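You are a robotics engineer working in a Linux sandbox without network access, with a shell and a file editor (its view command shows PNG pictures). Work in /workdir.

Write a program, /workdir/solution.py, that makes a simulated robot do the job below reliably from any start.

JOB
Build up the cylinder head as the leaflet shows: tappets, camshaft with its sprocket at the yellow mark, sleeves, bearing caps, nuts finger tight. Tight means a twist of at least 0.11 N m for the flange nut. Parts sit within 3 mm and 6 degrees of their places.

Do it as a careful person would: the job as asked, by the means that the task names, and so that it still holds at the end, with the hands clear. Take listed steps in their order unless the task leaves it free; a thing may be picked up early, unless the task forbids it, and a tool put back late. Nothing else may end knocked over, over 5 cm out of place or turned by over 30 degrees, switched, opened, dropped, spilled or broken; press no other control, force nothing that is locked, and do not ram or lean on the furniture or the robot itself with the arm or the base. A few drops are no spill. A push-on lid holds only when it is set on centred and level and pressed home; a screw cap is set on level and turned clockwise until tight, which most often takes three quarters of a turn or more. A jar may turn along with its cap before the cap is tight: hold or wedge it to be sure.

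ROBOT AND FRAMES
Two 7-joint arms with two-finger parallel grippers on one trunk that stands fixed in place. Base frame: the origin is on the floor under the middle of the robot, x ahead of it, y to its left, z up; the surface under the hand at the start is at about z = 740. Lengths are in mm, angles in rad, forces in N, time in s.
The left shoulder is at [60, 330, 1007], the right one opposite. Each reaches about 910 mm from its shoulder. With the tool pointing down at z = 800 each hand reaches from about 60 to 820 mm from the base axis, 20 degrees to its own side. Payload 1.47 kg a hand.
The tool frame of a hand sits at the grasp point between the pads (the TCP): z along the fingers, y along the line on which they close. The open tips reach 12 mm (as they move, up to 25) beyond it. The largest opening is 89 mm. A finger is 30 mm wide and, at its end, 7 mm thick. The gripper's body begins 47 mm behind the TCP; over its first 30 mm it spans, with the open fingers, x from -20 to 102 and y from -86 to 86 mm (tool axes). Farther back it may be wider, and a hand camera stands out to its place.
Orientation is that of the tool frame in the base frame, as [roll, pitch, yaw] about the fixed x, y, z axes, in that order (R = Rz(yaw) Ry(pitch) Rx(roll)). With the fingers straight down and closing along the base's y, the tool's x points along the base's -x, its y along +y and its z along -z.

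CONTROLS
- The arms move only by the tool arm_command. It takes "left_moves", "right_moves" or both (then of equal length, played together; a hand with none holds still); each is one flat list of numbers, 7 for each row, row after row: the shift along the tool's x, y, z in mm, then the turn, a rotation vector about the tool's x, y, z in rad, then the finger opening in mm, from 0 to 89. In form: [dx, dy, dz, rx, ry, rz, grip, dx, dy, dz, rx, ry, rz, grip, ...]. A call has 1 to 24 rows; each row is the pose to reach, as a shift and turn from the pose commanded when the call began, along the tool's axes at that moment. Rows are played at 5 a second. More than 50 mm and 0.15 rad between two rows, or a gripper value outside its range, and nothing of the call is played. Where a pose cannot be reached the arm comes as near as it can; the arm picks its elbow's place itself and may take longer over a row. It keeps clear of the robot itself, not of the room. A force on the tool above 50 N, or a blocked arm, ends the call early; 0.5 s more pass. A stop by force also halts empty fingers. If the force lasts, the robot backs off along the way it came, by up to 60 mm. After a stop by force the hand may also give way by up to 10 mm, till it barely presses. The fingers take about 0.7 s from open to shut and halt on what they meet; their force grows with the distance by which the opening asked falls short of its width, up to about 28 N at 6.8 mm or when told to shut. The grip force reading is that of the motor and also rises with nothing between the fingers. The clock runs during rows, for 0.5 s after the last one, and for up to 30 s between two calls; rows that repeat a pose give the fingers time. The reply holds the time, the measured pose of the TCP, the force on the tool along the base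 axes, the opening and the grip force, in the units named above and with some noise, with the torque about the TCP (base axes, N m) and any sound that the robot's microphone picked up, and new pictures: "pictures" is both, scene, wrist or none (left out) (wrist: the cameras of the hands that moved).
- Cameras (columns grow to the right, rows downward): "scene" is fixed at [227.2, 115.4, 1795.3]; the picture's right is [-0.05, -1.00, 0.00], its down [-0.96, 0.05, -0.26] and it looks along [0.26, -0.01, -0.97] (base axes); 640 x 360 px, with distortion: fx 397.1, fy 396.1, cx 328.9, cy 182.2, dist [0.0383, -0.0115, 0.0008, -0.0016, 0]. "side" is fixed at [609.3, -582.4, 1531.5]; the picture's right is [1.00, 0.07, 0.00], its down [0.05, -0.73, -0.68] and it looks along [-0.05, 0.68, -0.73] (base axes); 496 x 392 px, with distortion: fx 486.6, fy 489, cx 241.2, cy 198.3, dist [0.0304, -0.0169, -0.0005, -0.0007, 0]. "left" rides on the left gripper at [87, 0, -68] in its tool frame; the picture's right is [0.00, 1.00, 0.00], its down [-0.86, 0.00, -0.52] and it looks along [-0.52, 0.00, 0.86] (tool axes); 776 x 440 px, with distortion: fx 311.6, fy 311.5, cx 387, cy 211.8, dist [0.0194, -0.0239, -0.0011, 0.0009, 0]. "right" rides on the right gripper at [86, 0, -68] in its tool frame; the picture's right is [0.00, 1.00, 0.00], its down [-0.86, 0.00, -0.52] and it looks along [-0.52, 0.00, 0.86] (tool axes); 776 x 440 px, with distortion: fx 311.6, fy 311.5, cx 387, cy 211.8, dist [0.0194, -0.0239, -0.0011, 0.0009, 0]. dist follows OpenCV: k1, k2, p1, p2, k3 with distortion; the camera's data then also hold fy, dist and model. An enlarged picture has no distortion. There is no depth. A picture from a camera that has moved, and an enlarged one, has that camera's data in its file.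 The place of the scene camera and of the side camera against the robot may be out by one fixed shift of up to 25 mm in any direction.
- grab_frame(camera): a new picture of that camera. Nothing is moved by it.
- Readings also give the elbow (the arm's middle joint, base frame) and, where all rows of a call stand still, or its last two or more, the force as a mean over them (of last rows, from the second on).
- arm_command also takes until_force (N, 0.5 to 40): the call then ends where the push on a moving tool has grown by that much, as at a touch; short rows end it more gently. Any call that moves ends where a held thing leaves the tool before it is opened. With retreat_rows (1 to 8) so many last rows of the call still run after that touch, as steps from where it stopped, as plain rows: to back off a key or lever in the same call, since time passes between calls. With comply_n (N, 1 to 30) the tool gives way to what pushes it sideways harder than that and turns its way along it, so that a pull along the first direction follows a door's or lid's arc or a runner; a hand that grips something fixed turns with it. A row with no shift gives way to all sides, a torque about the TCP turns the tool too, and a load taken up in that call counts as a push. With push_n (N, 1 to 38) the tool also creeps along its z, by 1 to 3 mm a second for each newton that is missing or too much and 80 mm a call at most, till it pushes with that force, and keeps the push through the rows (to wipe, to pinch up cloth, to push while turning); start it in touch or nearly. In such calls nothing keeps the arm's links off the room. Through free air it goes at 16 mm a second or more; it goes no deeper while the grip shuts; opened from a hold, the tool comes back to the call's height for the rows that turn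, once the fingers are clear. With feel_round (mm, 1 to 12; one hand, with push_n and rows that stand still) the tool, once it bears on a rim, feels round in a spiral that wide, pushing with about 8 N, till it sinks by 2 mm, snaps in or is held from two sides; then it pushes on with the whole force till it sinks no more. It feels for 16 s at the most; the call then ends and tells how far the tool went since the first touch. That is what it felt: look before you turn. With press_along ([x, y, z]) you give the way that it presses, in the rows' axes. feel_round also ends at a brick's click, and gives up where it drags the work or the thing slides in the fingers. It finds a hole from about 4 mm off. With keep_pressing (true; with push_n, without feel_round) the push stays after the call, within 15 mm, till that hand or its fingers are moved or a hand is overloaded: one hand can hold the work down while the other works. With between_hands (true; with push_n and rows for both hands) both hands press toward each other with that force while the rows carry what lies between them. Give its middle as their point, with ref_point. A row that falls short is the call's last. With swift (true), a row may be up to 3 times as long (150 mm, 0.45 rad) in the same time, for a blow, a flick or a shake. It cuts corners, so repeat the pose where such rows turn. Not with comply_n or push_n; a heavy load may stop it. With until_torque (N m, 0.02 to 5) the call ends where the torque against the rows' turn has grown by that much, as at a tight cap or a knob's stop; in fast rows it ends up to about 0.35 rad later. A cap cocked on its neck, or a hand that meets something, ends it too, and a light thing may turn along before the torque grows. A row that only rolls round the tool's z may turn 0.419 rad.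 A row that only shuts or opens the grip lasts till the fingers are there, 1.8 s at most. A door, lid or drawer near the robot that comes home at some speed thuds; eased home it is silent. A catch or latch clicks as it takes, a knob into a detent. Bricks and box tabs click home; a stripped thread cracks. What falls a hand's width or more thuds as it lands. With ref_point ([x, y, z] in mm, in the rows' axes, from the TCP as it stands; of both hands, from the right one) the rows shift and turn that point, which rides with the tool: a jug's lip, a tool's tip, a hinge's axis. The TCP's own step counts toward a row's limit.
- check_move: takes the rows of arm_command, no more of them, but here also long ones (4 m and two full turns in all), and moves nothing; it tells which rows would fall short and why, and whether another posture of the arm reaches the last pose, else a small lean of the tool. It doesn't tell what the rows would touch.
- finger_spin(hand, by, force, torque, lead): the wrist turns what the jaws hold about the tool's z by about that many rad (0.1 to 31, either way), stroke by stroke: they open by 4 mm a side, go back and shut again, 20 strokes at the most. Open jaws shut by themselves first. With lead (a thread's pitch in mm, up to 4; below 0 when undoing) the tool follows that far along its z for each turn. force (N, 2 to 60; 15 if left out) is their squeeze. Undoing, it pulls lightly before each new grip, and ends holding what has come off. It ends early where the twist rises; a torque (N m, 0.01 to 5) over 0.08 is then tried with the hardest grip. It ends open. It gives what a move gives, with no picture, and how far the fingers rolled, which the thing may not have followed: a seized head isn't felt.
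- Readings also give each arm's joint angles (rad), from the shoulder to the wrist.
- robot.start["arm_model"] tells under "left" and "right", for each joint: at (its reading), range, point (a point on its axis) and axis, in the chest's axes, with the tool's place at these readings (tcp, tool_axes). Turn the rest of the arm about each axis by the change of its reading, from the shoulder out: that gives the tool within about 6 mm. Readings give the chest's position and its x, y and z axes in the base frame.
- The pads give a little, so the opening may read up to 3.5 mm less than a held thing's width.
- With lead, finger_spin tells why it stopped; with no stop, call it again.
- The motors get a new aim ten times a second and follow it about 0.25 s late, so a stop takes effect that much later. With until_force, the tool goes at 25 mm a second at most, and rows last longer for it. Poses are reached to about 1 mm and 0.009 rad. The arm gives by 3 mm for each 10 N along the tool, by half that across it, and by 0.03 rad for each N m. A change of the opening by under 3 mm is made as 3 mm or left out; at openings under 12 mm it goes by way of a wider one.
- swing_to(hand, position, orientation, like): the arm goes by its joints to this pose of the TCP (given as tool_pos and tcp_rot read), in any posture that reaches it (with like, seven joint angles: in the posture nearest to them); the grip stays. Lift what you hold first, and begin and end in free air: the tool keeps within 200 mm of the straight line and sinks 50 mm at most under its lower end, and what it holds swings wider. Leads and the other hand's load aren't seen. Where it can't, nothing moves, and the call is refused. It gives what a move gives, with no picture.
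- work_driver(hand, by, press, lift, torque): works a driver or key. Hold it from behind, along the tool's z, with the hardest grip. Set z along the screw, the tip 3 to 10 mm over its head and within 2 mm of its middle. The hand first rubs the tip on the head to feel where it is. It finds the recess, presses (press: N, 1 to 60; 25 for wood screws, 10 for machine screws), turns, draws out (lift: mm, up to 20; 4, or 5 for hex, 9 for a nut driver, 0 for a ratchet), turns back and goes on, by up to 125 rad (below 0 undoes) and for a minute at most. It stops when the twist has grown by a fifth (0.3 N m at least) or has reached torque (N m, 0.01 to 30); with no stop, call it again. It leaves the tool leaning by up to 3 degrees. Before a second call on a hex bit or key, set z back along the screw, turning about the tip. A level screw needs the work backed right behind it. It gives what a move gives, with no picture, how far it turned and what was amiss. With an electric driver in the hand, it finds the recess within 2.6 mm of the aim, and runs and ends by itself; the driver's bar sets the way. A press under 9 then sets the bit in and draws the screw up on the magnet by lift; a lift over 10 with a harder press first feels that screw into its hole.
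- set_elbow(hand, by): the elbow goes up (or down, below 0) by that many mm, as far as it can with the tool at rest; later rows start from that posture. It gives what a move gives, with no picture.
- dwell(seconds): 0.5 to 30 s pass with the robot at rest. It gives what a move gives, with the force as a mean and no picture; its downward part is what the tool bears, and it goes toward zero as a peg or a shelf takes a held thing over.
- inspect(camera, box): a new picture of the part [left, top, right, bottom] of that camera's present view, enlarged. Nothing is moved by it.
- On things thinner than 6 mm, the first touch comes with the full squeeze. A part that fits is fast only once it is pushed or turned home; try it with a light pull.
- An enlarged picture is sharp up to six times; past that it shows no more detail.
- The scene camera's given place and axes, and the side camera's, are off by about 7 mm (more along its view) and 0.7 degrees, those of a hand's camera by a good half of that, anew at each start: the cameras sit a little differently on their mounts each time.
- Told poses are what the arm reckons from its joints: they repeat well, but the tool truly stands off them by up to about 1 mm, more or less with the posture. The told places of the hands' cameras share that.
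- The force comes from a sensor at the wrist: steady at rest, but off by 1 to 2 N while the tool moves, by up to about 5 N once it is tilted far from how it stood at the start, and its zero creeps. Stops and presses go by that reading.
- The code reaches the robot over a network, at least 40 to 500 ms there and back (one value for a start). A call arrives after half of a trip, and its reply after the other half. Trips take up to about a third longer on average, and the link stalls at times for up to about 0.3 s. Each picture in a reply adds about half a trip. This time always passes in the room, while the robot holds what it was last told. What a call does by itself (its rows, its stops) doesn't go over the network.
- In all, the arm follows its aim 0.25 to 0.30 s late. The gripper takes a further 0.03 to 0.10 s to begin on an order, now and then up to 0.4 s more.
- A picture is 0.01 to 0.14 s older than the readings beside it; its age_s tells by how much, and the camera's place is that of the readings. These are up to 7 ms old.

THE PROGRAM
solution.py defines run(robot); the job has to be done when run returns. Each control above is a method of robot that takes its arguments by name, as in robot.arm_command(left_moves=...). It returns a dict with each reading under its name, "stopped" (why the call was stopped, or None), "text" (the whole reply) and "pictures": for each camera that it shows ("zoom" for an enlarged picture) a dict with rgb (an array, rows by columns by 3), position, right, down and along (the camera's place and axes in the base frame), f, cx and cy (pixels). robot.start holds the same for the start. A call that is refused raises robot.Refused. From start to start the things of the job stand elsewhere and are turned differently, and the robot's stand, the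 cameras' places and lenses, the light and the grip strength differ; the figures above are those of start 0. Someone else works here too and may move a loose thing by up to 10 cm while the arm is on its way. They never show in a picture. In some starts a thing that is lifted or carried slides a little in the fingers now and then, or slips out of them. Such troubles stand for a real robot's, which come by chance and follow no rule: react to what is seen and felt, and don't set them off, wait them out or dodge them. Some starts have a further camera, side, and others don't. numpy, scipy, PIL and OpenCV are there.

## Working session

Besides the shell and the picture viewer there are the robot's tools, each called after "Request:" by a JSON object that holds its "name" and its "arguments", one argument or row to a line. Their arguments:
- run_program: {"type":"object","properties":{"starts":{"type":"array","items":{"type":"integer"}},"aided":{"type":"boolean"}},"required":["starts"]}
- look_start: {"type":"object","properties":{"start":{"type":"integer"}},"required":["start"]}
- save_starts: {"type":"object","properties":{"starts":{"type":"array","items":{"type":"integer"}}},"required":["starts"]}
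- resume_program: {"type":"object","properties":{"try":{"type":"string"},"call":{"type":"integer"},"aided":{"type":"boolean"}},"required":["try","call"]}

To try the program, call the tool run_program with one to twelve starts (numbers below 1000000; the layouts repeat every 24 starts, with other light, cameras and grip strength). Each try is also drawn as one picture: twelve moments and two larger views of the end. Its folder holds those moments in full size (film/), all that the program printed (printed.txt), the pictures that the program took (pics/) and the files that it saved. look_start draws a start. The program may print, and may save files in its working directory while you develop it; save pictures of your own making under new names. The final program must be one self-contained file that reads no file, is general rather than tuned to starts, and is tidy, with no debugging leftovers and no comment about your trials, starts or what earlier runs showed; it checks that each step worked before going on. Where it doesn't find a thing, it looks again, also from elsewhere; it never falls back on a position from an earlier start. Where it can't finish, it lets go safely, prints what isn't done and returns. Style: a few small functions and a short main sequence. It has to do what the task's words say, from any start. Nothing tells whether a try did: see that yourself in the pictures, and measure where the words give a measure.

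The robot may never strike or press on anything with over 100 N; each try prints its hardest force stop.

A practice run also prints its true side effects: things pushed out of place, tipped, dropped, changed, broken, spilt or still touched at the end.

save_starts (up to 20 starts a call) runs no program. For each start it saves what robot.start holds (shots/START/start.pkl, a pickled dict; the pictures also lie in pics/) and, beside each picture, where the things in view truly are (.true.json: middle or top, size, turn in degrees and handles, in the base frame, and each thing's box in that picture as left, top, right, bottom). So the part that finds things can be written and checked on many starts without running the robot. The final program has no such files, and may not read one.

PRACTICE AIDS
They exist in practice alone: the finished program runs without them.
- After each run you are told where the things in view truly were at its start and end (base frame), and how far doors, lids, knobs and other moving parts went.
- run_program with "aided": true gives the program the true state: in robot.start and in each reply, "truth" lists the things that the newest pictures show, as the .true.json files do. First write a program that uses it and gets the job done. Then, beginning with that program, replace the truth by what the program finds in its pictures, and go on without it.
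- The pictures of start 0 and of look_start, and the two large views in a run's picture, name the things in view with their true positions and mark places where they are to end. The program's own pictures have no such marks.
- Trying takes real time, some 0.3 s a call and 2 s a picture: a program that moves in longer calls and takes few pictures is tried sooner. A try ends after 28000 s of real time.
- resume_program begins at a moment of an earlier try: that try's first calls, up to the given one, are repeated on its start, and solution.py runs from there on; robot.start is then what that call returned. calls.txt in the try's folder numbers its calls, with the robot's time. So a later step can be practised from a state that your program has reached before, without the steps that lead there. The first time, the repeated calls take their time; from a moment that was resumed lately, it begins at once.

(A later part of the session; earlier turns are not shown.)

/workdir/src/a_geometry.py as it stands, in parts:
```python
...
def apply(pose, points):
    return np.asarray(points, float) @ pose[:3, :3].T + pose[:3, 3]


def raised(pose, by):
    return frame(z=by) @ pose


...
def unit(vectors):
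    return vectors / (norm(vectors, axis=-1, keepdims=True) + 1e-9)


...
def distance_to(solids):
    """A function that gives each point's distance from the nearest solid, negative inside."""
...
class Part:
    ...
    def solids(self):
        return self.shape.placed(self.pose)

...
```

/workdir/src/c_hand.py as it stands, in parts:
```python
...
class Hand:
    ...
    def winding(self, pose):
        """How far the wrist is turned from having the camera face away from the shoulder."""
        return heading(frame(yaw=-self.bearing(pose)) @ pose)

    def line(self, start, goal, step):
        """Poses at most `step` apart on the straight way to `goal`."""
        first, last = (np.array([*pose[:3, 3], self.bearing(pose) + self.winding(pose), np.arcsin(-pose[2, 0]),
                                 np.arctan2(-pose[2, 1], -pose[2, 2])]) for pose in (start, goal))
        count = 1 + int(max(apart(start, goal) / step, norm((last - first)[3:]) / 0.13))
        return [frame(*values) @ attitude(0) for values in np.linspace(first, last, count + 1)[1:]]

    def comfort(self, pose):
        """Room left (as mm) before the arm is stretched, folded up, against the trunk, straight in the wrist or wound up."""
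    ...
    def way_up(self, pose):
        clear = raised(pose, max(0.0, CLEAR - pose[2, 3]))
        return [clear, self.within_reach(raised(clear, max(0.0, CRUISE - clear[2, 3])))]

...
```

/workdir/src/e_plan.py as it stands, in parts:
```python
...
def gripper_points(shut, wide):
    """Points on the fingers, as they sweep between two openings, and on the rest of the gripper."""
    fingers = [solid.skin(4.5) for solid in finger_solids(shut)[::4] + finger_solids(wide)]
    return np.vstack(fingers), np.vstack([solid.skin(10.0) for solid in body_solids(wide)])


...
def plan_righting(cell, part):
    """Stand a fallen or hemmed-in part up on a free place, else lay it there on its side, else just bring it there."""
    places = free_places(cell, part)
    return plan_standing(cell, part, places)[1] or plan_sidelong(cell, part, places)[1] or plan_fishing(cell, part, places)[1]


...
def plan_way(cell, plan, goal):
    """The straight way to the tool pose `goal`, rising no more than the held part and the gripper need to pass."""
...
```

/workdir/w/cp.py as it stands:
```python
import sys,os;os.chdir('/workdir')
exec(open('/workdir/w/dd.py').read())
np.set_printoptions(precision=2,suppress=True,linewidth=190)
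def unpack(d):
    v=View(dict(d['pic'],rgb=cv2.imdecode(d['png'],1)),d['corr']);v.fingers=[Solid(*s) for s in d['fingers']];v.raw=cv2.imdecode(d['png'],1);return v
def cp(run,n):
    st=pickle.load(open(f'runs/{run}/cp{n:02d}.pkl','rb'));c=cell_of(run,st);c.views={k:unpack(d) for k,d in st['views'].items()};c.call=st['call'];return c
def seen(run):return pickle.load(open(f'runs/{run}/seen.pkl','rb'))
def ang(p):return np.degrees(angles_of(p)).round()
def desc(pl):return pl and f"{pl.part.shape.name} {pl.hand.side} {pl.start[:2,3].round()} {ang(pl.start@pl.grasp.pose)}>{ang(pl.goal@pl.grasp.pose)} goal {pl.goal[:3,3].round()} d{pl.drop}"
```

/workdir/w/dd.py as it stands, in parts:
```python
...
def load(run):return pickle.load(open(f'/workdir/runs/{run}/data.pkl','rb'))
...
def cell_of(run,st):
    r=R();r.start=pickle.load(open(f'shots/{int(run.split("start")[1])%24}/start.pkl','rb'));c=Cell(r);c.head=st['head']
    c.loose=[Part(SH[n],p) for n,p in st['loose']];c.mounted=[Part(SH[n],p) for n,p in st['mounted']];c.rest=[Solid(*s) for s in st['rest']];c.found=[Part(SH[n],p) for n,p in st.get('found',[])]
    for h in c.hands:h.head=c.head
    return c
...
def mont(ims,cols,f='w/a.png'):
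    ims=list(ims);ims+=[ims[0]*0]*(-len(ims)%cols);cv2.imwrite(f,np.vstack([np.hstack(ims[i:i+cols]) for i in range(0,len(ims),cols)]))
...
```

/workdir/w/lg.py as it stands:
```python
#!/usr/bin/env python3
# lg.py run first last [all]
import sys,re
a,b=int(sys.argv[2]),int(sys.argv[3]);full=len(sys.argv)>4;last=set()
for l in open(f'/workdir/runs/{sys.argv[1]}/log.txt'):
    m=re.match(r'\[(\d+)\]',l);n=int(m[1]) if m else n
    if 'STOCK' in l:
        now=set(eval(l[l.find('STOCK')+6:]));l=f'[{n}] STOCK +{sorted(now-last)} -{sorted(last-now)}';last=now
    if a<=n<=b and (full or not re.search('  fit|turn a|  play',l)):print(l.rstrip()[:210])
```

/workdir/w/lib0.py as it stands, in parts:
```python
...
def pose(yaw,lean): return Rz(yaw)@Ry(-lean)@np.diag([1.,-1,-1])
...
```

Request:
{"name": "run_program", "arguments": {
  "starts": [6,19,23,13],
  "aided": true
}}

```text
start 6: the program ran to its end; ended at 945 s after 401 calls; force stops 1, the hardest at 50 N; side effects: cam dowel0 on the floor; picture: runs/043_start6/film.png
truly, at the start (base frame, mm): small tappet middle [443.0, 110.0, 754.0], turned -67.0 degrees; large tappet middle [425.0, -74.0, 754.0], turned 167.0 degrees; large tappet middle [459.0, -134.0, 754.0], turned -88.0 degrees; small tappet middle [433.0, 56.0, 754.0], turned -95.0 degrees; small tappet middle [461.0, -10.0, 754.0], turned 135.0 degrees; large tappet middle [505.0, -186.0, 754.0], turned 29.0 degrees; camshaft middle [539.0, 8.0, 774.0], turned -87.0 degrees; dowel sleeve middle [453.0, 183.0, 748.0], turned 44.0 degrees; bearing cap middle [598.0, 236.0, 750.0], turned -142.0 degrees; dowel sleeve middle [498.0, 249.0, 748.0], turned 56.0 degrees; bearing cap middle [675.0, 234.0, 750.0], turned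 -163.0 degrees; flange nut middle [523.0, -239.0, 746.0], turned -83.0 degrees; flange nut middle [616.0, -239.0, 746.0], turned -176.0 degrees; flange nut middle [554.0, -322.0, 746.0], turned 149.0 degrees; flange nut middle [692.0, -238.0, 746.0], turned -176.0 degrees; camshaft rest middle [537.0, 24.0, 757.0], turned -87.0 degrees
truly, at the end (base frame, mm): small tappet middle [443.0, 110.0, 754.0], turned -67.0 degrees; large tappet middle [425.0, -74.0, 754.0], turned 167.0 degrees; large tappet middle [459.0, -134.0, 754.0], turned -88.0 degrees; small tappet middle [433.0, 56.0, 754.0], turned -95.0 degrees; small tappet middle [461.0, -10.0, 754.0], turned 135.0 degrees; large tappet middle [505.0, -186.0, 754.0], turned 29.0 degrees; camshaft middle [686.0, -47.0, 850.0], turned -88.0 degrees; dowel sleeve middle [1769.0, 460.0, 6.0], turned -87.0 degrees; bearing cap middle [598.0, 236.0, 750.0], turned -142.0 degrees; dowel sleeve middle [521.0, 173.0, 748.0], turned 73.0 degrees; bearing cap middle [675.0, 234.0, 751.0], turned -163.0 degrees; flange nut middle [474.0, 214.0, 748.0], turned 162.0 degrees; flange nut middle [650.0, 43.0, 804.0], turned 154.0 degrees; flange nut middle [522.0, -81.0, 746.0], turned 176.0 degrees; flange nut middle [532.0, -111.0, 748.0], turned -142.0 degrees; camshaft rest middle [537.0, 24.0, 757.0], turned -87.0 degrees
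TROUBLE 152 set_down the left arm was stopped in row 23 (left hand): the force on the tool passed its limit at 50 N (the readings are from after the stop); the commanded pose is now the measured one
sleeve [136] got[114 -79   6]0.0; Trouble('the left arm was stopped in row 23 (left hand): the force on the tool p
nut [185] got[-25 -80   6]-1.0; r[  1 -27 -25] w16 s11 g24  [205] got[  74 -156    9]-0.1;
nut [236] got[  84 -110    6]1.0; l[  0  -9 -42] w15 s11 g0  [259] got[  43 -165    6]1.0;
sleeve [294] got[ 34 -32  66]1.0; r[  1  -2 -33] w12 s8 g2  [317] got[-208 -158    8]1.0;
nut [348] got[-74 -33  63]1.0; NOPLAN
nut [378] got[-252  -17    9]-0.1; l[0 7 9] w16 s11 g12  [398] got[-250 -204    9]-0.1;
real 1791 s

start 19: the program ran to its end; ended at 1228 s after 471 calls; force stops 0; side effects: none; picture: runs/043_start19/film.png
truly, at the start (base frame, mm): small tappet middle [503.0, 54.0, 754.0], turned -9.0 degrees; large tappet middle [414.0, -147.0, 754.0], turned 107.0 degrees; large tappet middle [412.0, -231.0, 754.0], turned -102.0 degrees; small tappet middle [415.0, -4.0, 754.0], turned 120.0 degrees; small tappet middle [430.0, -58.0, 754.0], turned -106.0 degrees; large tappet middle [411.0, -384.0, 754.0], turned -37.0 degrees; camshaft middle [517.0, -136.0, 774.0], turned -95.0 degrees; dowel sleeve middle [439.0, 154.0, 748.0], turned -108.0 degrees; bearing cap middle [680.0, 149.0, 750.0], turned -43.0 degrees; dowel sleeve middle [557.0, 37.0, 748.0], turned -108.0 degrees; bearing cap middle [626.0, 86.0, 750.0], turned -104.0 degrees; flange nut middle [493.0, -338.0, 746.0], turned -120.0 degrees; flange nut middle [676.0, -331.0, 746.0], turned -114.0 degrees; flange nut middle [580.0, -363.0, 746.0], turned -172.0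 degrees; flange nut middle [635.0, -347.0, 746.0], turned 141.0 degrees; camshaft rest middle [518.0, -120.0, 757.0], turned -95.0 degrees
truly, at the end (base frame, mm): 
sleeve [147] got[-10 -89   7]1.0; r[  0 -25 -37] w12 s11 g3  [171] got[-100 -172    7]1.0;
nut [199] got[ -94 -160    5]1.0;
nut [230] got[-87 -82   8]-0.1; r[  0  11 152] w16 s11 g24  [253] got[-216 -139    5]1.0;
sleeve [344] gotNone;
nut [379] got[106 -36  63]1.0; l[  0 -35  -9] w13 s11 g6  [402] got[ 142 -147    5]1.0;
TROUBLE 439 pick the hand met something above the nut
nut [432] got[-99 -36  62]1.0; r[ -1 -44 -44] w18 s6 g197 hand met something above t [448] got[-99 -36  64]1.0; r[ -1 -42 -20] w13 s11 g7  [471] got[-235 -146    5]1.0;
real 2101 s

start 23: the program ran to its end; ended at 1155 s after 432 calls; force stops 0; side effects: none; picture: runs/043_start23/film.png
truly, at the start (base frame, mm): small tappet middle [475.0, 87.0, 754.0], turned 33.0 degrees; large tappet middle [435.0, -139.0, 754.0], turned -94.0 degrees; large tappet middle [430.0, -192.0, 754.0], turned -94.0 degrees; small tappet middle [442.0, 163.0, 754.0], turned 2.0 degrees; small tappet middle [458.0, 7.0, 754.0], turned 82.0 degrees; large tappet middle [446.0, -348.0, 754.0], turned -85.0 degrees; camshaft middle [532.0, -109.0, 774.0], turned -90.0 degrees; dowel sleeve middle [575.0, 75.0, 748.0], turned -87.0 degrees; bearing cap middle [631.0, 170.0, 750.0], turned -82.0 degrees; dowel sleeve middle [532.0, 89.0, 748.0], turned -71.0 degrees; bearing cap middle [610.0, 123.0, 750.0], turned -82.0 degrees; flange nut middle [577.0, -293.0, 746.0], turned -178.0 degrees; flange nut middle [656.0, -310.0, 746.0], turned 54.0 degrees; flange nut middle [531.0, -342.0, 746.0], turned 37.0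 degrees; flange nut middle [602.0, -399.0, 746.0], turned 126.0 degrees; camshaft rest middle [531.0, -93.0, 757.0], turned -90.0 degrees
truly, at the end (base frame, mm): small tappet middle [475.0, 87.0, 754.0], turned 33.0 degrees; large tappet middle [435.0, -139.0, 754.0], turned -94.0 degrees; large tappet middle [430.0, -192.0, 754.0], turned -94.0 degrees; small tappet middle [442.0, 163.0, 754.0], turned 2.0 degrees; small tappet middle [458.0, 7.0, 754.0], turned 82.0 degrees; large tappet middle [446.0, -348.0, 754.0], turned -85.0 degrees; camshaft middle [671.0, -109.0, 850.0], turned -90.0 degrees; dowel sleeve middle [519.0, 48.0, 748.0], turned -3.0 degrees; bearing cap middle [631.0, 170.0, 750.0], turned -82.0 degrees; dowel sleeve middle [523.0, -373.0, 746.0], turned -30.0 degrees; bearing cap middle [610.0, 123.0, 750.0], turned -82.0 degrees; flange nut middle [515.0, -294.0, 748.0], turned 153.0 degrees; flange nut middle [448.0, -69.0, 748.0], turned -35.0 degrees; flange nut middle [536.0, 168.0, 748.0], turned -8.0 degrees; flange nut middle [504.0, -242.0, 748.0], turned -60.0 degrees; plug boot middle [436.0, -503.0, 749.0], turned -180.0 degrees
sleeve [145] got[-16 -87   6]0.1; l[   0   15 -179] w12 s11 g24  [166] got[-140 -151    8]1.0;
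nut [197] got[  2 -80   8]-0.2; r[-13   3 166] w12 s11 g33  [219] got[ 149 -168    8]-0.2;
nut [250] got[  65 -103    9]-0.1; r[ -1 -34 -47] w12 s6 g105  [273] got[-260 -135    9]-0.1;
sleeve [303] got[  -5 -103    6]0.0; l[   1   -2 -148] w16 s11 g33  [326] got[ 280 -149    6]0.0;
nut [354] got[-88 -80   6]-1.0; l[  1 -29  13] w18 s11 g24  [378] got[ -23 -224    9]-0.1;
nut [412] got[ 76 -36  65]-0.1; r[-7  0 28] w12 s8 g2  [432] got[ 201 -157    8]-0.2;
real 2055 s

start 13: the program ran to its end; ended at 1088 s after 438 calls; force stops 0; side effects: none; picture: runs/043_start13/film.png
truly, at the start (base frame, mm): small tappet middle [599.0, 181.0, 754.0], turned 154.0 degrees; large tappet middle [486.0, -45.0, 754.0], turned -171.0 degrees; large tappet middle [615.0, -233.0, 754.0], turned -1.0 degrees; small tappet middle [485.0, 169.0, 754.0], turned -99.0 degrees; small tappet middle [543.0, 34.0, 754.0], turned -70.0 degrees; large tappet middle [498.0, -180.0, 754.0], turned -95.0 degrees; camshaft middle [612.0, -8.0, 774.0], turned -93.0 degrees; dowel sleeve middle [635.0, 288.0, 748.0], turned 72.0 degrees; bearing cap middle [729.0, 273.0, 750.0], turned -102.0 degrees; dowel sleeve middle [575.0, 247.0, 748.0], turned 174.0 degrees; bearing cap middle [768.0, 220.0, 750.0], turned -103.0 degrees; flange nut middle [667.0, -224.0, 746.0], turned 170.0 degrees; flange nut middle [739.0, -211.0, 746.0], turned -30.0 degrees; flange nut middle [539.0, -255.0, 746.0], turned 30.0 degrees; flange nut middle [742.0, -263.0, 746.0], turned -6.0 degrees; plug boot middle [482.0, -392.0, 749.0], turned 177.0 degrees
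truly, at the end (base frame, mm): small tappet middle [599.0, 181.0, 754.0], turned 154.0 degrees; large tappet middle [486.0, -45.0, 754.0], turned -171.0 degrees; large tappet middle [615.0, -233.0, 754.0], turned -1.0 degrees; small tappet middle [485.0, 169.0, 754.0], turned -99.0 degrees; small tappet middle [543.0, 34.0, 754.0], turned -70.0 degrees; large tappet middle [479.0, -112.0, 754.0], turned -97.0 degrees; camshaft middle [743.0, -14.0, 850.0], turned -93.0 degrees; dowel sleeve middle [552.0, -139.0, 748.0], turned 5.0 degrees; bearing cap middle [729.0, 273.0, 750.0], turned -102.0 degrees; dowel sleeve middle [562.0, 227.0, 746.0], turned -26.0 degrees; bearing cap middle [768.0, 220.0, 750.0], turned -103.0 degrees; flange nut middle [700.0, -27.0, 806.0], turned 55.0 degrees; flange nut middle [561.0, 120.0, 748.0], turned 58.0 degrees; flange nut middle [539.0, -255.0, 746.0], turned 30.0 degrees; flange nut middle [573.0, -89.0, 746.0], turned 37.0 degrees; camshaft rest middle [613.0, 8.0, 757.0], turned -93.0 degrees
sleeve [213] got[ -87 -120    6]0.1; l[  5  -7 -98] w16 s11 g33  [234] got[-212 -195    5]0.0;
nut [264] got[ 102 -151    5]1.0;
nut [292] got[-116 -108    7]-0.2; l[  0 -14  -5] w18 s11 g24  [313] got[-107 -190    7]-0.2;
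sleeve [344] got[-111  -28   64]1.0; l[  0 -14  -3] w12 s8 g2  [368] got[ 154 -183    8]1.0;
nut [409] got[ 32 -41  65]-0.2; NOPLAN
TROUBLE 415 pick a part has been moved
nut [417] got[ 102 -151    5]1.0; [438] got[ 102 -165    5]-1.0;
real 2024 s
```

```bash
cd /workdir && python3 w/lg.py 043_start6 136 156 all | grep -v ident | cut -c1-260; sed -n 146,156p runs/043_start6/calls.txt | cut -c1-300; echo; python3 w/lg.py 043_start19 255 346 | cut -c1-200; cat /tmp/a1.txt | cut -c1-140; cat /tmp/p1.txt
```

```text
[136] EXAMINE sleeve [ 609. -142.  750.] -> (array([ 610.2, -148.3,  746.3]), array([ 1.  ,  0.07, -0.04])) 1.00 [([611.0, -149.0, 746.0], 90), ([498.0, 249.0, 748.0], 0)] t 488
[138] PICK sleeve left at [ 618.22 -147.67] [  -0.   16. -176.] -> [  74. -160.] [ -0. -49.  40.] drop 6 comfort 39 65 t 515
[141]   play <genexpr> l 22 err [-0.4  -0.27  0.41] z 809.2 F [-0.2 -0.7 -1. ] T [ 0.08 -0.07  0.03] gap 22.8
[142] STOCK +[('sle~0', 610, -148)] -[('sle', 453, 182)]
[143]   fit see_loose sleeve d [ 0.08 -0.04  0.    0.   -0.   -0.17] score 0.78
[143]   fit see_loose sleeve d [-0.26 -0.55 -0.    0.    0.   -0.3 ] score 0.76
[144]   play <genexpr> l 4 err [-0.44 -0.54  0.81] z 794.6 F [ 0.3 -0.8 -0.8] T [ 0.1  -0.01  0.04] gap 22.8
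[146]   play settle l 2 err [0.16 0.16 0.01] z 793.8 F [ 0.1 -0.9 -0.9] T [ 0.11 -0.04  0.03] gap 22.8
[147]   play <genexpr> l 11 err [ 0.36 -0.24 -0.09] z 768.7 F [ 0.1 -0.6 -0.7] T [ 0.07 -0.03  0.03] gap 22.8
[150] JOINTS [ 0.53  1.03  0.42  1.12 -0.7   0.95 -1.96] lag [ -5.14   0.56 -18.87   0.2    0.08   0.03]
[150] SETDOWN [ 528.05 -109.99  742.31] hand [ 603.42 -148.72  788.35] 11.6 [([610.0, -148.0, 766.0], 90), ([498.0, 249.0, 748.0], 0)]
[152]   play move l 24 err [117.33  30.2   73.85] z 882.0 F [-4.2  2.5 -1.5] T [-0.16 -0.35  0.15] gap 11.6 stopped in row 23 (left hand): the force on the tool passed its limit at 50
[152] TROUBLE in set_down the left arm was stopped in row 23 (left hand): the force on the tool passed its limit at 50 N (the readings are from after the stop); the commanded pose is now the measured one
[152] Traceback (most recent call last):
  File "solution.py", line 1791, in run
    q=do(cell,plan)
  File "solution.py", line 1775, in do
    set_down(cell,plan)
    ~~~~~~~~^^^^^^^^^^^
  File "solution.py", line 1673, in g
    try:r=f(*a,**k)
          ~^^^^^^^^
  File "solution.py", line 1380, in set_down
    carry(cell, plan, raised(tool, 25))
    ~~~~~^^^^^^^^^^^^^^^^^^^^^^^^^^^^^^
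  File "solution.py", line 1732, in carry
    return _carry(cell,plan,goal)
  File "solution.py", line 1309, in carry
    hand.travel(goal, 20.0)
    ~~~~~~~~~~~^^^^^^^^^^^^
  File "solution.py", line 576, in travel
    self.move(*self.way_up(self.pose), *self.way_up(goal)[::-1], goal, step=step)
    ~~~~~~~~~^^^^^^^^^^^^^^^^^^^^^^^^^^^^^^^^^^^^^^^^^^^^^^^^^^^^^^^^^^^^^^^^^^^^
  File "solution.py", line 536, in move
    raise Trouble(f"the {self.side} arm was {self.reply['stopped']}")
<run_path>.Trouble: the left arm was stopped in row 23 (left hand): the force on the tool passed its limit at 50 N (the readings are from after the stop); the commanded pose is now the measured one

[154]   play swing_to_rest l 2 err [ 0.66 -0.45 -0.19] z 1119.6 F [-0.4  0.3 -0.2] T [-0.05 -0.08  0.01] gap 11.6
[156]   play swing_to_rest l 2 err [-1.   0.4  0.2] z 1119.7 F [-0.1  0.4  0. ] T [-0.08 -0.04  0.01] gap 11.6
146 291.8 s arm_command
147 294.6 s arm_command
148 295.6 s arm_command
149 296.7 s arm_command
150 296.8 s inspect
151 300.1 s arm_command
152 305.2 s arm_command
153 312.9 s arm_command
154 314.0 s arm_command
155 315.0 s set_elbow
156 316.8 s arm_command

[255] PICK sleeve right at [439.05 154.34] [-0. -0. 50.] -> [ 50. -26.] [-0. -0. 35.] drop 12 comfort 66 82 t 1168
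[258] STOCK +[('nut', 536, 102)] -[('nut~-0', 582, -30)]
[269] SETDOWN [439.58 154.66 740.  ] hand [ 622.2 -107.4  896.5] 0.0 []
[271] AFTER []
[277] EXAMINE sleeve [440. 155. 748.] -> None 0.00 [] t 1256
[346] PICK nut right at [536.5  102.54] [-1. -7. 83.] -> [ 50. -26.] [-0. -8. 45.] drop 0 comfort 55 70 t 1445
3 nut (34, -87) z-0 l [ -5  13 -32] w18 g3 s1 f0.3 b-13 | r [-12 -35 -18] w18 g4 s6 f1.3 b11 t13
9 sle (14, -30) z0 l [  8  -5 -39] w12 g4 s0 f-2.5 b1 | r [-12  50 131] w12 g21 s12 f-0.4 b-2 t24
22 nut (-11, -80) z-0 l [ 21  -1 -68] w18 g78 s2 f1.2 b13 | r [ 23 -31 -77] w18 g65 s7 f0.6 b10 t13
23 sma (71, -31) z0 l [-13   2  53] w36 g134 s16 f1.1 b4 | r [ 0  1 72] w28 g2 s1 f5.7 b14 t23
12 nut (-142, -83) z1 l [  0  -1 111] w18 g202 s6 f2.1 b8 | r [  0 -24  -2] w18 g198 s2 f3.7 b8 t13
19 sle (-120, -38) z0 l [ -4   0 -10] w16 g26 s1 f1.0 b10 | r [  0   0 -10] w16 g26 s1 f1.1 b6 t18
18 lar (-160, -86) z-1 l [  0   4 -10] w33 g2 s0 f9.1 b18 | r [ 0 -7 14] w33 g2 s1 f7.9 b18 t21
23 nut (-14, 41) z1 l [  0 -19 -17] w18 g3 s9 f-2.6 b-7 | r [ 0 -6  0] w18 g5 s4 f-1.6 b-4 t29
16 sle (158, -83) z0 l [  3 -55  12] w12 g19 s27 f1.0 b31 | r [  5   0 -86] w18 g65 s5 f1.7 b5 t24
6 nut (-3, -35) z1 l [ -2 -55  26] w18 g201 s14 f2.8 b12 | r [0 0 1] w18 g3 s1 f-1.0 b-2 t32
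13 sma (-114, -87) z0 l [ -2   1 -15] w34 g33 s1 f2.2 b5 | r [  6 -11  -9] w36 g61 s11 f2.9 b8 t20
17 nut (26, -38) z1 l [ 0  0 -3] w18 g5 s2 f-1.7 b-2 | r [0 0 4] w18 g6 s0 f-1.1 b-2 t22
8 sle (-164, -82) z0 l [   0   -1 -104] w16 g5 s2 f1.9 b5 | r [ 0  0 75] w16 g3 s3 f2.1 b5 t17
20 lar (11, -34) z0 l [  0 -17 -17] w28 g8 s7 f4.0 b13 | r [  0 -11 -17] w28 g3 s3 f6.7 b11 t25
0 nut (51, -86) z-0 l [-13 -31  59] w18 g75 s7 f1.2 b9 | r [-19 -39 -23] w12 g11 s6 f1.3 b5 t14
9 sle (-101, -33) z0 l [ 0 -1 -1] w15 g24 s0 f0.3 b-1 | r [ -2 -54 -12] w12 g47 s15 f0.6 b34 t13
16 nut (24, -85) z-0 l [  10    1 -161] w18 g2 s30 f2.5 b9 | r [   1    2 -176] w19 g39 s46 f2.2 b9 t24
20 sma (16, -33) z1 l [  0   3 -41] w28 g14 s0 f7.8 b15 | r [ 0  0 81] w28 g14 s1 f6.7 b21 t27
7 nut (138, -80) z-0 l [  0 -28 -25] w18 g20 s13 f1.1 b8 | r [ 10   6 -32] w18 g4 s3 f2.3 b5 t14
19 sle (-99, -38) z0 l [-6  0 -1] w17 g53 s1 f0.2 b-2 | r [-3 -7 21] w12 g17 s0 f-1.6 b-0 t17
16 lar (-169, -79) z0 l [  0   5 -28] w28 g2 s0 f15.3 b22 | r [  0 -25 -28] w28 g2 s3 f9.6 b27 t22
19 nut (22, -38) z-1 l [  0 -31  -2] w18 g13 s5 f-0.3 b18 | r [  0   6 -22] w18 g2 s1 f0.3 b-1 t19
21 sle (151, -80) z0 l [ -2 -40  34] w17 g41 s19 f1.1 b27 | r [   0    7 -141] w16 g2 s46 f3.1 b22 t12
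16 nut (119, -37) z-0 l [ 27 -55 -15] w12 g3 s22 f3.1 b36 | r [ 15 -13   3] w12 g2 s4 f1.6 b9 t37
19 sma (-36, -85) z0 l [   2    4 -170] w29 g7 s31 f1.4 b5 | r [ -1   4 179] w33 g22 s39 f3.0 b7 t20
7 nut (0, -37) z-0 l [-10 -50  31] w18 g4 s12 f2.0 b5 | r [ 21 -30 -67] w13 g97 s11 f0.6 b3 t37
15 sle (34, -83) z0 l [   0   11 -174] w16 g2 s35 f2.5 b14 | r [   0   11 -174] w16 g2 s38 f2.5 b15 t25
16 lar (-113, -28) z0 l [  0 -10   7] w28 g2 s1 f10.3 b14 | r [  0 -13   7] w28 g2 s1 f11.5 b13 t40
18 nut (164, -83) z1 l [  0 -44  10] w18 g204 s10 f4.6 b39 | r [ 0 -5 77] w18 g195 s3 f2.2 b6 t13
13 sle (-32, -30) z0 l [-12   1  26] w20 g91 s3 f-2.7 b0 | r [ -1 -13  52] w17 g95 s3 f-3.1 b-5 t20
0 sm:l0d5c11 la:l0d5c9 sm:r15d8c12 la:l0d5c9 sm:l0d5c10 la:l15d8c10 ca:l8d0c7 sl:l0d8c14P-0 sl:l8d12c21P-0 be:l0d3.5c6 be:l15d0c45 nu:l15d0c11 nu:l20d0c14 nu:l20d0c17 nu:r8d0c17 t100
1 sm:r8d5c14 la:l8d5c15 sm:r8d5c10 la:l8d5c8 sm:l0d5c10 la:r0d5c9 *nu:r8d0c12 ca:r8d0c8 sl:l0d8c16P-0 sl:r15d12c18P-0 be:l8d0c25 be:l25d0c33 nu:l15d0c15 nu:r15d0c12 nu:r15d0c14 nu:r20d0c19 t114
2 sm:r8d5c9 la:r8d5c14 sm:r0d5c8 la:l15d8c14 sm:l8d5c14 la:r0d5c9 ca:r8d0c7 sl:r8d8c15P-0 sl:r8d12c16P-0 be:l15d2c8 be:r20d3.5c17 nu:r20d0c15 nu:r8d0c13 nu:r15d0c14 nu:r12d0c24 t96
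3 sm:r0d5c7 la:l0d5c8 sm:r0d5c8 la:l0d5c8 sm:r15d8c9 la:l15d8c10 *nu:r0d0c12 ca:r0d0c6 sl:r8d8c16P-0 sl:r15d12c19P-0 be:l0d3.5c5 be:l0d3.5c31 nu:r15d0c12 nu:r0d0c11 nu:r0d0c11 nu:r0d0c14 t126
4 sm:l15d8c17 la:l15d5c17 sm:r15d8c14 la:l8d5c10 sm:l8d5c10 la:r8d5c10 ca:r8d0c14 sl:r15d8c17P-0 sl:r20d8c19P-0 be:l8d2c8 be:l20d3.5c26 nu:l25d0c18 nu:r25d0c18 nu:r20d0c16 nu:r35d0c47 t88
5 sm:r8d5c13 la:r25d8c17 sm:r8d5c10 la:l8d5c13 sm:l8d5c9 la:r0d5c10 *nu:r8d0c10 ca:r8d0c8 sl:r15d8c17P-0 sl:r20d8c20P-0 be:l8d2c7 be:l30d0c47 nu:r25d0c16 nu:r15d0c14 nu:r8d0c14 nu:r8d0c11 t123
6 sm:r8d5c12 la:r15d5c16 sm:r0d5c10 la:l8d5c10 sm:l8d5c10 la:r0d5c9 *nu:r0d0c12 ca:r8d0c7 sl:r8d8c15P-0 sl:r15d12c19P-0 be:l8d2c6 be:l15d3.5c26 nu:l15d0c15 nu:r15d0c13 nu:l15d0c12 nu:r0d0c12 t92
7 sm:r0d5c7 la:r0d5c11 sm:r0d5c7 la:l8d5c8 sm:l0d5c8 la:r0d5c8 *nu:r0d0c9 ca:r0d0c7 sl:r0d8c15P-0 sl:l15d12c21P-0 be:l8d2c6 be:l25d0c55 nu:r8d0c12 nu:r0d0c11 nu:r8d0c21 nu:r35d0c45 t110
8 sm:r0d5c9 la:r0d5c11 sm:r0d5c8 la:l15d5c12 sm:l8d5c10 la:r0d5c10 ca:r0d0c7 sl:r8d8c14P-0 sl:r15d12c19P-0 be:l20d0c30 be:l35d0c50 nu:r8d0c13 nu:r0d0c14 nu:r0d0c12 nu:r12d0c64 t88
9 sm:l15d5c15 la:l8d5c11 sm:r20d10c17 la:l0d5c9 sm:l0d5c9 la:r20d8c13 *nu:r8d0c10 ca:l15d0c11 sl:l0d8c15P-0 sl:l8d12c20P-0 be:l8d2c8 be:l15d3.5c14 nu:l15d0c14 nu:r30d0c30 nu:r30d0c30 *nu:r35d3cinf nu:l15d0c13 t85
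10 sm:r8d5c11 la:l8d5c13 sm:r15d5c10 la:l0d5c9 sm:l0d5c10 la:r0d5c9 ca:r8d0c8 sl:r8d8c16P-0 sl:l20d8c21P-0 be:l15d2c7 be:l20d0c30 nu:r20d0c17 nu:r8d0c12 nu:r20d0c21 nu:r15d0c26 t94
11 sm:l15d5c14 la:l8d5c11 sm:r8d5c8 la:l0d5c10 sm:l0d5c9 la:r0d5c9 ca:l8d0c9 sl:l0d8c14P-0 sl:l8d12c21P-0 be:l15d2c7 be:l8d0c37 nu:l15d0c13 nu:r15d0c15 nu:r20d0c16 nu:r8d0c11 t82
12 sm:r15d5c23 la:r30d8c21 sm:r15d8c14 la:l20d10c20 sm:l15d5c14 la:r8d5c10 *nu:r15d0c12 ca:r15d0c13 sl:l15d8c18P-8 sl:l25d8c23P-0 be:r25d3.5c21 be:l25d3.5c34 nu:l30d0c19 nu:r20d0c16 nu:l15d0c14 nu:r8d0c25 t77
13 sm:l20d8c23 la:r30d8c31 sm:r20d10c16 la:l20d10c17 sm:l15d5c14 la:r20d8c12 *nu:r15d0c10 ca:r15d0c22 sl:l15d8c18P-8 sl:r25d8c23P-8 be:l15d2c9 be:l20d3.5c36 nu:l25d0c19 nu:r25d0c18 nu:l20d0c14 nu:r15d0c13 t81
14 sm:r0d5c8 la:l0d5c8 sm:r0d5c8 la:l0d5c7 sm:r0d5c8 la:l15d8c9 *nu:r0d0c13 ca:l8d0c6 sl:r0d8c13P-0 sl:r8d12c16P-0 be:r8d2c5 be:l8d3.5c10 nu:r0d0c11 nu:r0d0c13 nu:r12d0c14 nu:r15d0c15 t140
15 sm:l15d8c15 la:l15d5c17 sm:r15d8c16 la:l8d5c12 sm:l8d5c12 la:r20d8c12 *nu:r15d0c12 ca:l8d0c11 sl:l0d8c16P-0 sl:r20d8c19P-8 be:l8d2c6 be:l15d0c41 nu:l20d0c14 nu:l25d0c19 nu:r35d0c29 nu:r25d0c45 t101
16 sm:r8d5c10 la:r8d5c14 sm:r8d5c7 la:l15d8c15 sm:l8d5c12 la:r0d5c9 *nu:r8d0c11 *nu:r0d0c13 ca:r8d0c8 sl:r15d8c16P-0 sl:l25d8c23P-0 be:l15d2c8 *be:l0d0c6 be:r0d3.5c10 nu:r20d0c15 nu:r15d0c14 nu:l15d0c14 nu:r0d0c12 t100
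17 sm:r0d5c8 la:l8d5c9 sm:r0d5c10 la:l0d5c7 sm:l0d5c7 la:r0d5c9 *nu:r12d0c14 ca:r0d0c8 sl:r8d8c14P-0 sl:r8d12c16P-0 be:r8d2c5 be:l8d3.5c51 nu:r8d0c12 nu:r12d0c15 nu:r22d0c19 nu:r8d0c32 t131
18 sm:r0d5c9 la:r8d5c11 sm:r0d5c9 la:l15d5c11 sm:l8d5c10 la:r0d5c9 ca:r8d0c9 sl:l8d8c16P-0 sl:r8d12c16P-0 be:l8d2c6 be:l20d3.5c25 nu:r15d0c14 nu:r8d0c12 nu:r0d0c12 nu:r0d0c11 t127
19 sm:r0d5c8 la:r0d5c10 sm:r0d5c9 la:r0d5c12 sm:r8d5c9 la:r12d8c11 *nu:r0d0c10 ca:r0d0c7 sl:r0d8c13P-0 sl:r0d12c16P-0 be:l15d2c8 be:r15d3.5c16 nu:r8d0c12 nu:r0d0c11 nu:r0d0c13 nu:r12d0c18 t107
20 sm:r0d5c9 la:l0d5c7 sm:r0d5c9 la:l0d5c8 sm:r0d5c6 la:l8d5c5 ca:l0d0c5 sl:r0d8c14P-0 sl:r8d12c17P-0 be:r8d2c6 be:r8d0c25 nu:l0d0c10 nu:r0d0c13 nu:l15d0c15 nu:r12d0c15 t103
```

```bash
cd /workdir && ls runs/043_start6/film; python3 - <<'E'
import pickle,numpy as np
s=pickle.load(open('shots/6/start.pkl','rb'));print(s['arm_model']['left'])
E
python3 w/lg.py 043_start6 153 168 all | grep -v ident | cut -c1-200
cat > w/e5.py <<'E'
exec(open('/workdir/w/cp.py').read())
S=seen('043_start19');ld=[d for d in S if d['who']=='look_down' and 277<d['state']['call']<346][:6]
print([(d['lookout'],d['state']['call']) for d in ld],[t for d in ld for t in d['truth'] if 'sleeve' in t['name']][:6])
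mont([cv2.resize(unpack(d).raw[:,:,::-1],(776,440)) for d in ld],2)
E
OMP_NUM_THREADS=1 python3 w/e5.py
```

```text
00_0s.png
01_25s.png
02_63s.png
03_89s.png
04_147s.png
05_186s.png
06_276s.png
07_350s.png
08_505s.png
09_626s.png
10_867s.png
11_945s.png
{'at': [1.69, -0.63268, -0.95435, 1.9909, -0.503, 1.55282, -2.29179], 'range': [[-3.05433, 3.05433], [-2.02458, 2.05949], [-3.05433, 3.05433], [-0.05236, 3.15905], [-3.05433, 3.05433], [-1.65806, 3.10669], [-3.05433, 3.05433]], 'point': [[60.0, 330.0, 0.0], [60.0, 330.0, 0.0], [80.6, 502.0, 236.3], [120.2, 472.6, 254.2], [375.3, 239.4, 316.4], [375.3, 239.4, 316.4], [425.5, 182.2, 219.5]], 'axis': [[0.0, 0.0, -1.0], [0.9929, -0.1189, 0.0], [-0.0703, -0.5871, -0.8064], [0.6522, 0.5846, -0.4825], [-0.6604, 0.7507, 0.0168], [0.7508, 0.6605, -0.0005], [-0.0004, 0.0013, 1.0]], 'slides': [False, False, False, False, False, False, False], 'tcp': [425.6, 182.0, 69.7], 'tool_axes': [[-1.0, -0.0005, -0.0004], [-0.0005, 1.0, -0.0013], [0.0004, -0.0013, -1.0]]}
[154]   play swing_to_rest l 2 err [ 0.66 -0.45 -0.19] z 1119.6 F [-0.4  0.3 -0.2] T [-0.05 -0.08  0.01] gap 11.6
[156]   play swing_to_rest l 2 err [-1.   0.4  0.2] z 1119.7 F [-0.1  0.4  0. ] T [-0.08 -0.04  0.01] gap 11.6
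[158]   play swing_to_rest l 2 err [ 0.7 -0.3 -1.5] z 1118.1 F [-0.4  0.5 -0.5] T [-0.08 -0.07  0.01] gap 11.6
[159] PICK nut right at [525.67 208.98] [ -0. -15.  74.] -> [ 50. -26.] [ -0. -15.  52.] drop 0 comfort 48 63 t 606
[161]   play <genexpr> r 22 err [ 0.14  0.15 -0.25] z 811.9 F [-0.2 -0.1 -0.1] T [ 0.02 -0.03 -0.01] gap 24.0
[162] STOCK +[] -[('sle~0', 610, -148)]
[163]   fit see_loose nut d [ 0.03 -0.13  0.   -0.   -0.    0.66] score 0.88
[163]   fit see_loose nut d [-0.26 -0.41 -0.   -0.   -0.    0.6 ] score 0.89
[164]   play <genexpr> r 4 err [ 0.11 -0.74 -0.45] z 796.7 F [ 0.   0.1 -0.1] T [-0.02  0.01 -0.01] gap 24.0
[166]   play <genexpr> r 10 err [ 0.31 -0.24 -0.45] z 771.7 F [-0.4  0.  -0.3] T [ 0.01 -0.07 -0.02] gap 24.0
[((-140, -230), 279), ((-240, 0), 281), ((0, -70), 285), ((140, -230), 289), ((240, 0), 293), ((-140, -230), 297)] []
```

View /workdir/w/a.png

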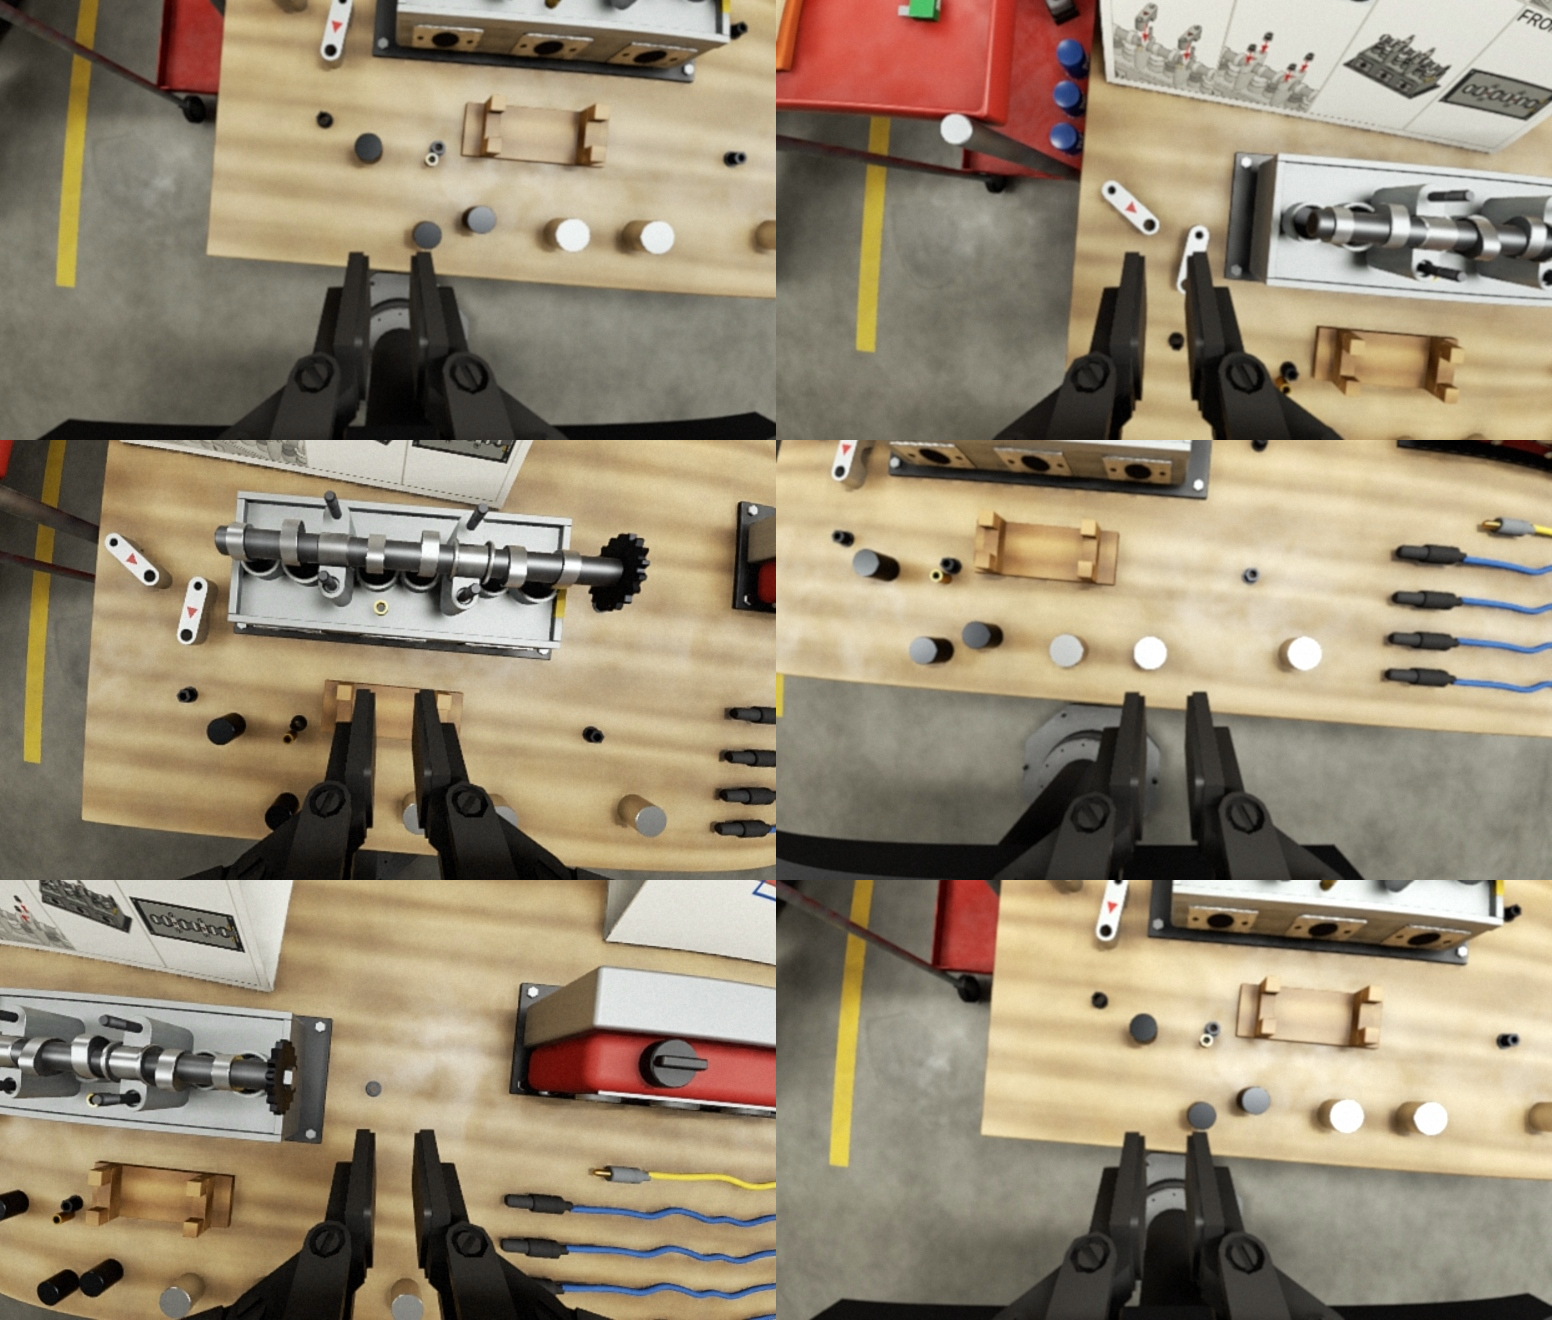

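```bash
cd /workdir && cat > w/e6.py <<'E'
exec(open('/workdir/w/cp.py').read())
S=seen('043_start6');d=[d for d in S if d['state']['call']==142][0];c=cell_of('043_start6',d['state']);h=c.hands[0]
q=[p for p in c.loose if not p.upright][0];pl=plan_righting(c,q);print(desc(pl));c.loose.remove(q)
pl.held=inv(pl.grasp.pose);h.pose=h.aim=raised(pl.start@pl.grasp.pose,20);goal=raised(pl.goal@pl.grasp.pose,25)
def terms(self,pose):
        axis = pose[:3, 2]
        flange = pose[:3, 3] - 247 * axis - self.shoulder
        outward = unit(flange - axis * (flange @ axis))
        wrist = flange - 76 * outward
        span, level = norm(wrist), norm(wrist[:2])
        slope = np.arctan2(wrist[2], level) - np.arccos(np.clip((span ** 2 + 34700) / (702.4 * span), -1, 1)) - 0.22
        forearm = np.r_[np.cos(slope) * wrist[:2] / level, np.sin(slope)]
        return np.array([644 - span, level - 200, flange[0] - 120, 150 * (forearm @ outward - 0.3), 500 * (-0.45 - axis[2]),self.winding(pose)]).round(1)
print([round(h.comfort(p)) for p in plan_way(c,pl,goal)])
goals=[*h.way_up(h.pose),*h.way_up(goal)[::-1],goal];path=[p for a,b in zip((h.aim,*goals),goals) for p in h.line(a,b,20.)]
D=distance_to(c.solids())
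for i,p in enumerate(path):print(i,p[:3,3].round(),ang(p),terms(h,p),[round(D(apply(p,g)).min()) for g in gripper_points(12,12)])
E
OMP_NUM_THREADS=1 python3 w/e6.py
```

```text
sleeve left [ 618. -148.] [  -0.   16. -176.]>[ -0. -49.  40.] goal [ 528. -110.  742.] d6
[37, 29, 21, 15, 11, 8, 8, 10, 14, 20, 28, 38, 50, 62, 62, 52, 41, 29, 18, 7, -2, -8, -10, -8, -3, 6, 18, 31, 45, 59, 71, 69]
0 [ 604. -149.  807.] [  -0.   16. -176.] [ 39.  404.5 357.   70.2 256.2  -2.3] [4, 45]
1 [ 604. -149.  826.] [  -0.   16. -176.] [ 38.  404.5 357.   73.4 256.2  -2.3] [6, 51]
2 [ 604. -149.  844.] [  -0.   16. -176.] [ 36.4 404.5 357.   76.6 256.2  -2.3] [20, 54]
3 [ 604. -149.  863.] [  -0.   16. -176.] [ 34.3 404.5 357.   79.8 256.2  -2.3] [38, 63]
4 [ 604. -149.  881.] [  -0.   16. -176.] [ 31.6 404.5 357.   83.  256.2  -2.3] [49, 70]
5 [ 604. -149.  900.] [  -0.   16. -176.] [ 28.4 404.6 357.   86.2 256.2  -2.3] [54, 81]
6 [ 604. -149.  918.] [  -0.   16. -176.] [ 24.6 404.6 357.   89.3 256.2  -2.3] [62, 95]
7 [ 604. -149.  936.] [  -0.   16. -176.] [ 20.3 404.6 357.   92.4 256.2  -2.3] [72, 109]
8 [ 604. -149.  955.] [  -0.   16. -176.] [ 15.5 404.6 357.   95.4 256.2  -2.3] [83, 125]
9 [ 601. -148.  955.] [  -0.   14. -169.] [  6.1 412.7 363.8 100.4 260.8  -2.2] [83, 130]
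10 [ 598. -147.  955.] [  -0.   12. -162.] [ -2.1 419.8 371.2 103.9 264.8  -2.1] [84, 132]
11 [ 595. -146.  955.] [  -0.    9. -155.] [ -8.8 425.5 378.6 104.9 268.2  -2. ] [86, 130]
12 [ 593. -145.  955.] [  -0.    7. -148.] [-13.6 429.5 385.7 104.8 270.8  -1.9] [89, 128]
13 [ 590. -144.  955.] [  -0.    5. -141.] [-16.4 431.7 392.1 104.7 272.9  -1.7] [91, 126]
14 [ 587. -143.  955.] [  -0.    3. -134.] [-17.  431.9 397.4 104.5 274.2  -1.6] [92, 125]
15 [ 584. -142.  955.] [  -0.    1. -127.] [-15.4 429.9 401.3 104.5 274.9  -1.5] [93, 125]
16 [ 581. -141.  955.] [  -0.   -1. -120.] [-11.4 425.9 403.5 104.5 274.9  -1.4] [93, 126]
17 [ 579. -140.  955.] [  -0.   -3. -113.] [ -5.3 419.9 403.8 104.7 274.3  -1.2] [95, 127]
18 [ 576. -139.  955.] [  -0.   -5. -106.] [  3.  411.9 402.  104.2 273.   -1.1] [96, 126]
19 [ 573. -138.  955.] [ -0.  -7. -99.] [ 13.2 402.3 398.  101.9 271.   -1. ] [98, 122]
20 [ 570. -137.  955.] [ -0.  -9. -92.] [ 25.  391.2 391.8  98.2 268.4  -0.9] [100, 119]
21 [ 567. -136.  955.] [ -0. -11. -85.] [ 38.1 378.9 383.4  93.2 265.1  -0.7] [102, 117]
22 [ 565. -135.  955.] [ -0. -14. -78.] [ 52.1 365.8 372.9  86.9 261.1  -0.6] [105, 116]
23 [ 562. -135.  955.] [ -0. -16. -71.] [ 66.7 352.3 360.6  79.4 256.6  -0.5] [107, 117]
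24 [ 559. -134.  955.] [ -0. -18. -64.] [ 81.4 338.9 346.5  70.9 251.3  -0.4] [110, 119]
25 [ 556. -133.  955.] [ -0. -20. -57.] [ 95.6 325.9 331.2  61.8 245.5  -0.3] [113, 122]
26 [ 553. -132.  955.] [ -0. -22. -50.] [109.  313.9 314.8  52.5 239.   -0.1] [114, 127]
27 [ 551. -131.  955.] [ -0. -24. -44.] [121.  303.2 297.8  43.8 231.8  -0. ] [115, 131]
28 [ 548. -130.  955.] [ -0. -26. -37.] [131.2 294.2 280.6  36.2 224.1   0.1] [115, 136]
29 [ 545. -129.  955.] [ -0. -28. -30.] [139.3 287.4 263.6  30.5 215.8   0.2] [115, 143]
30 [ 542. -128.  955.] [ -0. -30. -23.] [144.8 282.9 247.3  27.4 206.9   0.4] [116, 150]
31 [ 539. -127.  955.] [ -0. -32. -16.] [147.5 281.1 232.1  27.4 197.4   0.5] [117, 157]
32 [ 537. -126.  955.] [ -0. -34.  -9.] [147.1 282.2 218.5  30.5 187.4   0.6] [119, 165]
33 [ 534. -125.  955.] [ -0. -37.  -2.] [143.6 286.4 206.8  36.3 176.8   0.7] [121, 173]
34 [ 531. -124.  955.] [ -0. -39.   5.] [136.7 293.8 197.4  44.4 165.6   0.9] [124, 180]
35 [ 528. -123.  955.] [ -0. -41.  12.] [126.6 304.5 190.6  53.7 154.    1. ] [128, 184]
36 [ 525. -122.  955.] [ -0. -43.  19.] [113.4 318.3 186.7  63.4 141.8   1.1] [130, 185]
37 [ 522. -121.  955.] [ -0. -45.  26.] [ 97.3 335.  185.9  72.8 129.2   1.2] [131, 182]
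38 [ 520. -120.  955.] [ -0. -47.  33.] [ 78.6 354.3 188.3  81.  116.1   1.4] [133, 179]
39 [ 517. -119.  955.] [ -0. -49.  40.] [ 57.9 375.8 193.9  87.5 102.5   1.5] [135, 175]
40 [ 517. -119.  936.] [ -0. -49.  40.] [ 61.1 375.5 193.9  86.5 102.5   1.5] [127, 164]
41 [ 517. -119.  918.] [ -0. -49.  40.] [ 63.8 375.4 193.9  85.6 102.5   1.5] [120, 155]
42 [ 517. -119.  900.] [ -0. -49.  40.] [ 65.9 375.2 193.9  84.6 102.5   1.5] [115, 146]
43 [ 517. -119.  881.] [ -0. -49.  40.] [ 67.4 375.1 193.9  83.7 102.5   1.5] [98, 128]
44 [ 517. -119.  863.] [ -0. -49.  40.] [ 68.5 375.  193.9  82.8 102.5   1.5] [83, 109]
45 [ 517. -119.  845.] [ -0. -49.  40.] [ 69.  375.  193.9  81.9 102.5   1.5] [69, 91]
46 [ 517. -119.  827.] [ -0. -49.  40.] [ 68.9 375.  193.9  81.  102.5   1.5] [55, 73]
47 [ 517. -119.  808.] [ -0. -49.  40.] [ 68.3 375.1 193.9  80.2 102.5   1.5] [41, 54]
48 [ 517. -119.  790.] [ -0. -49.  40.] [ 67.2 375.1 193.9  79.5 102.5   1.5] [27, 36]
```

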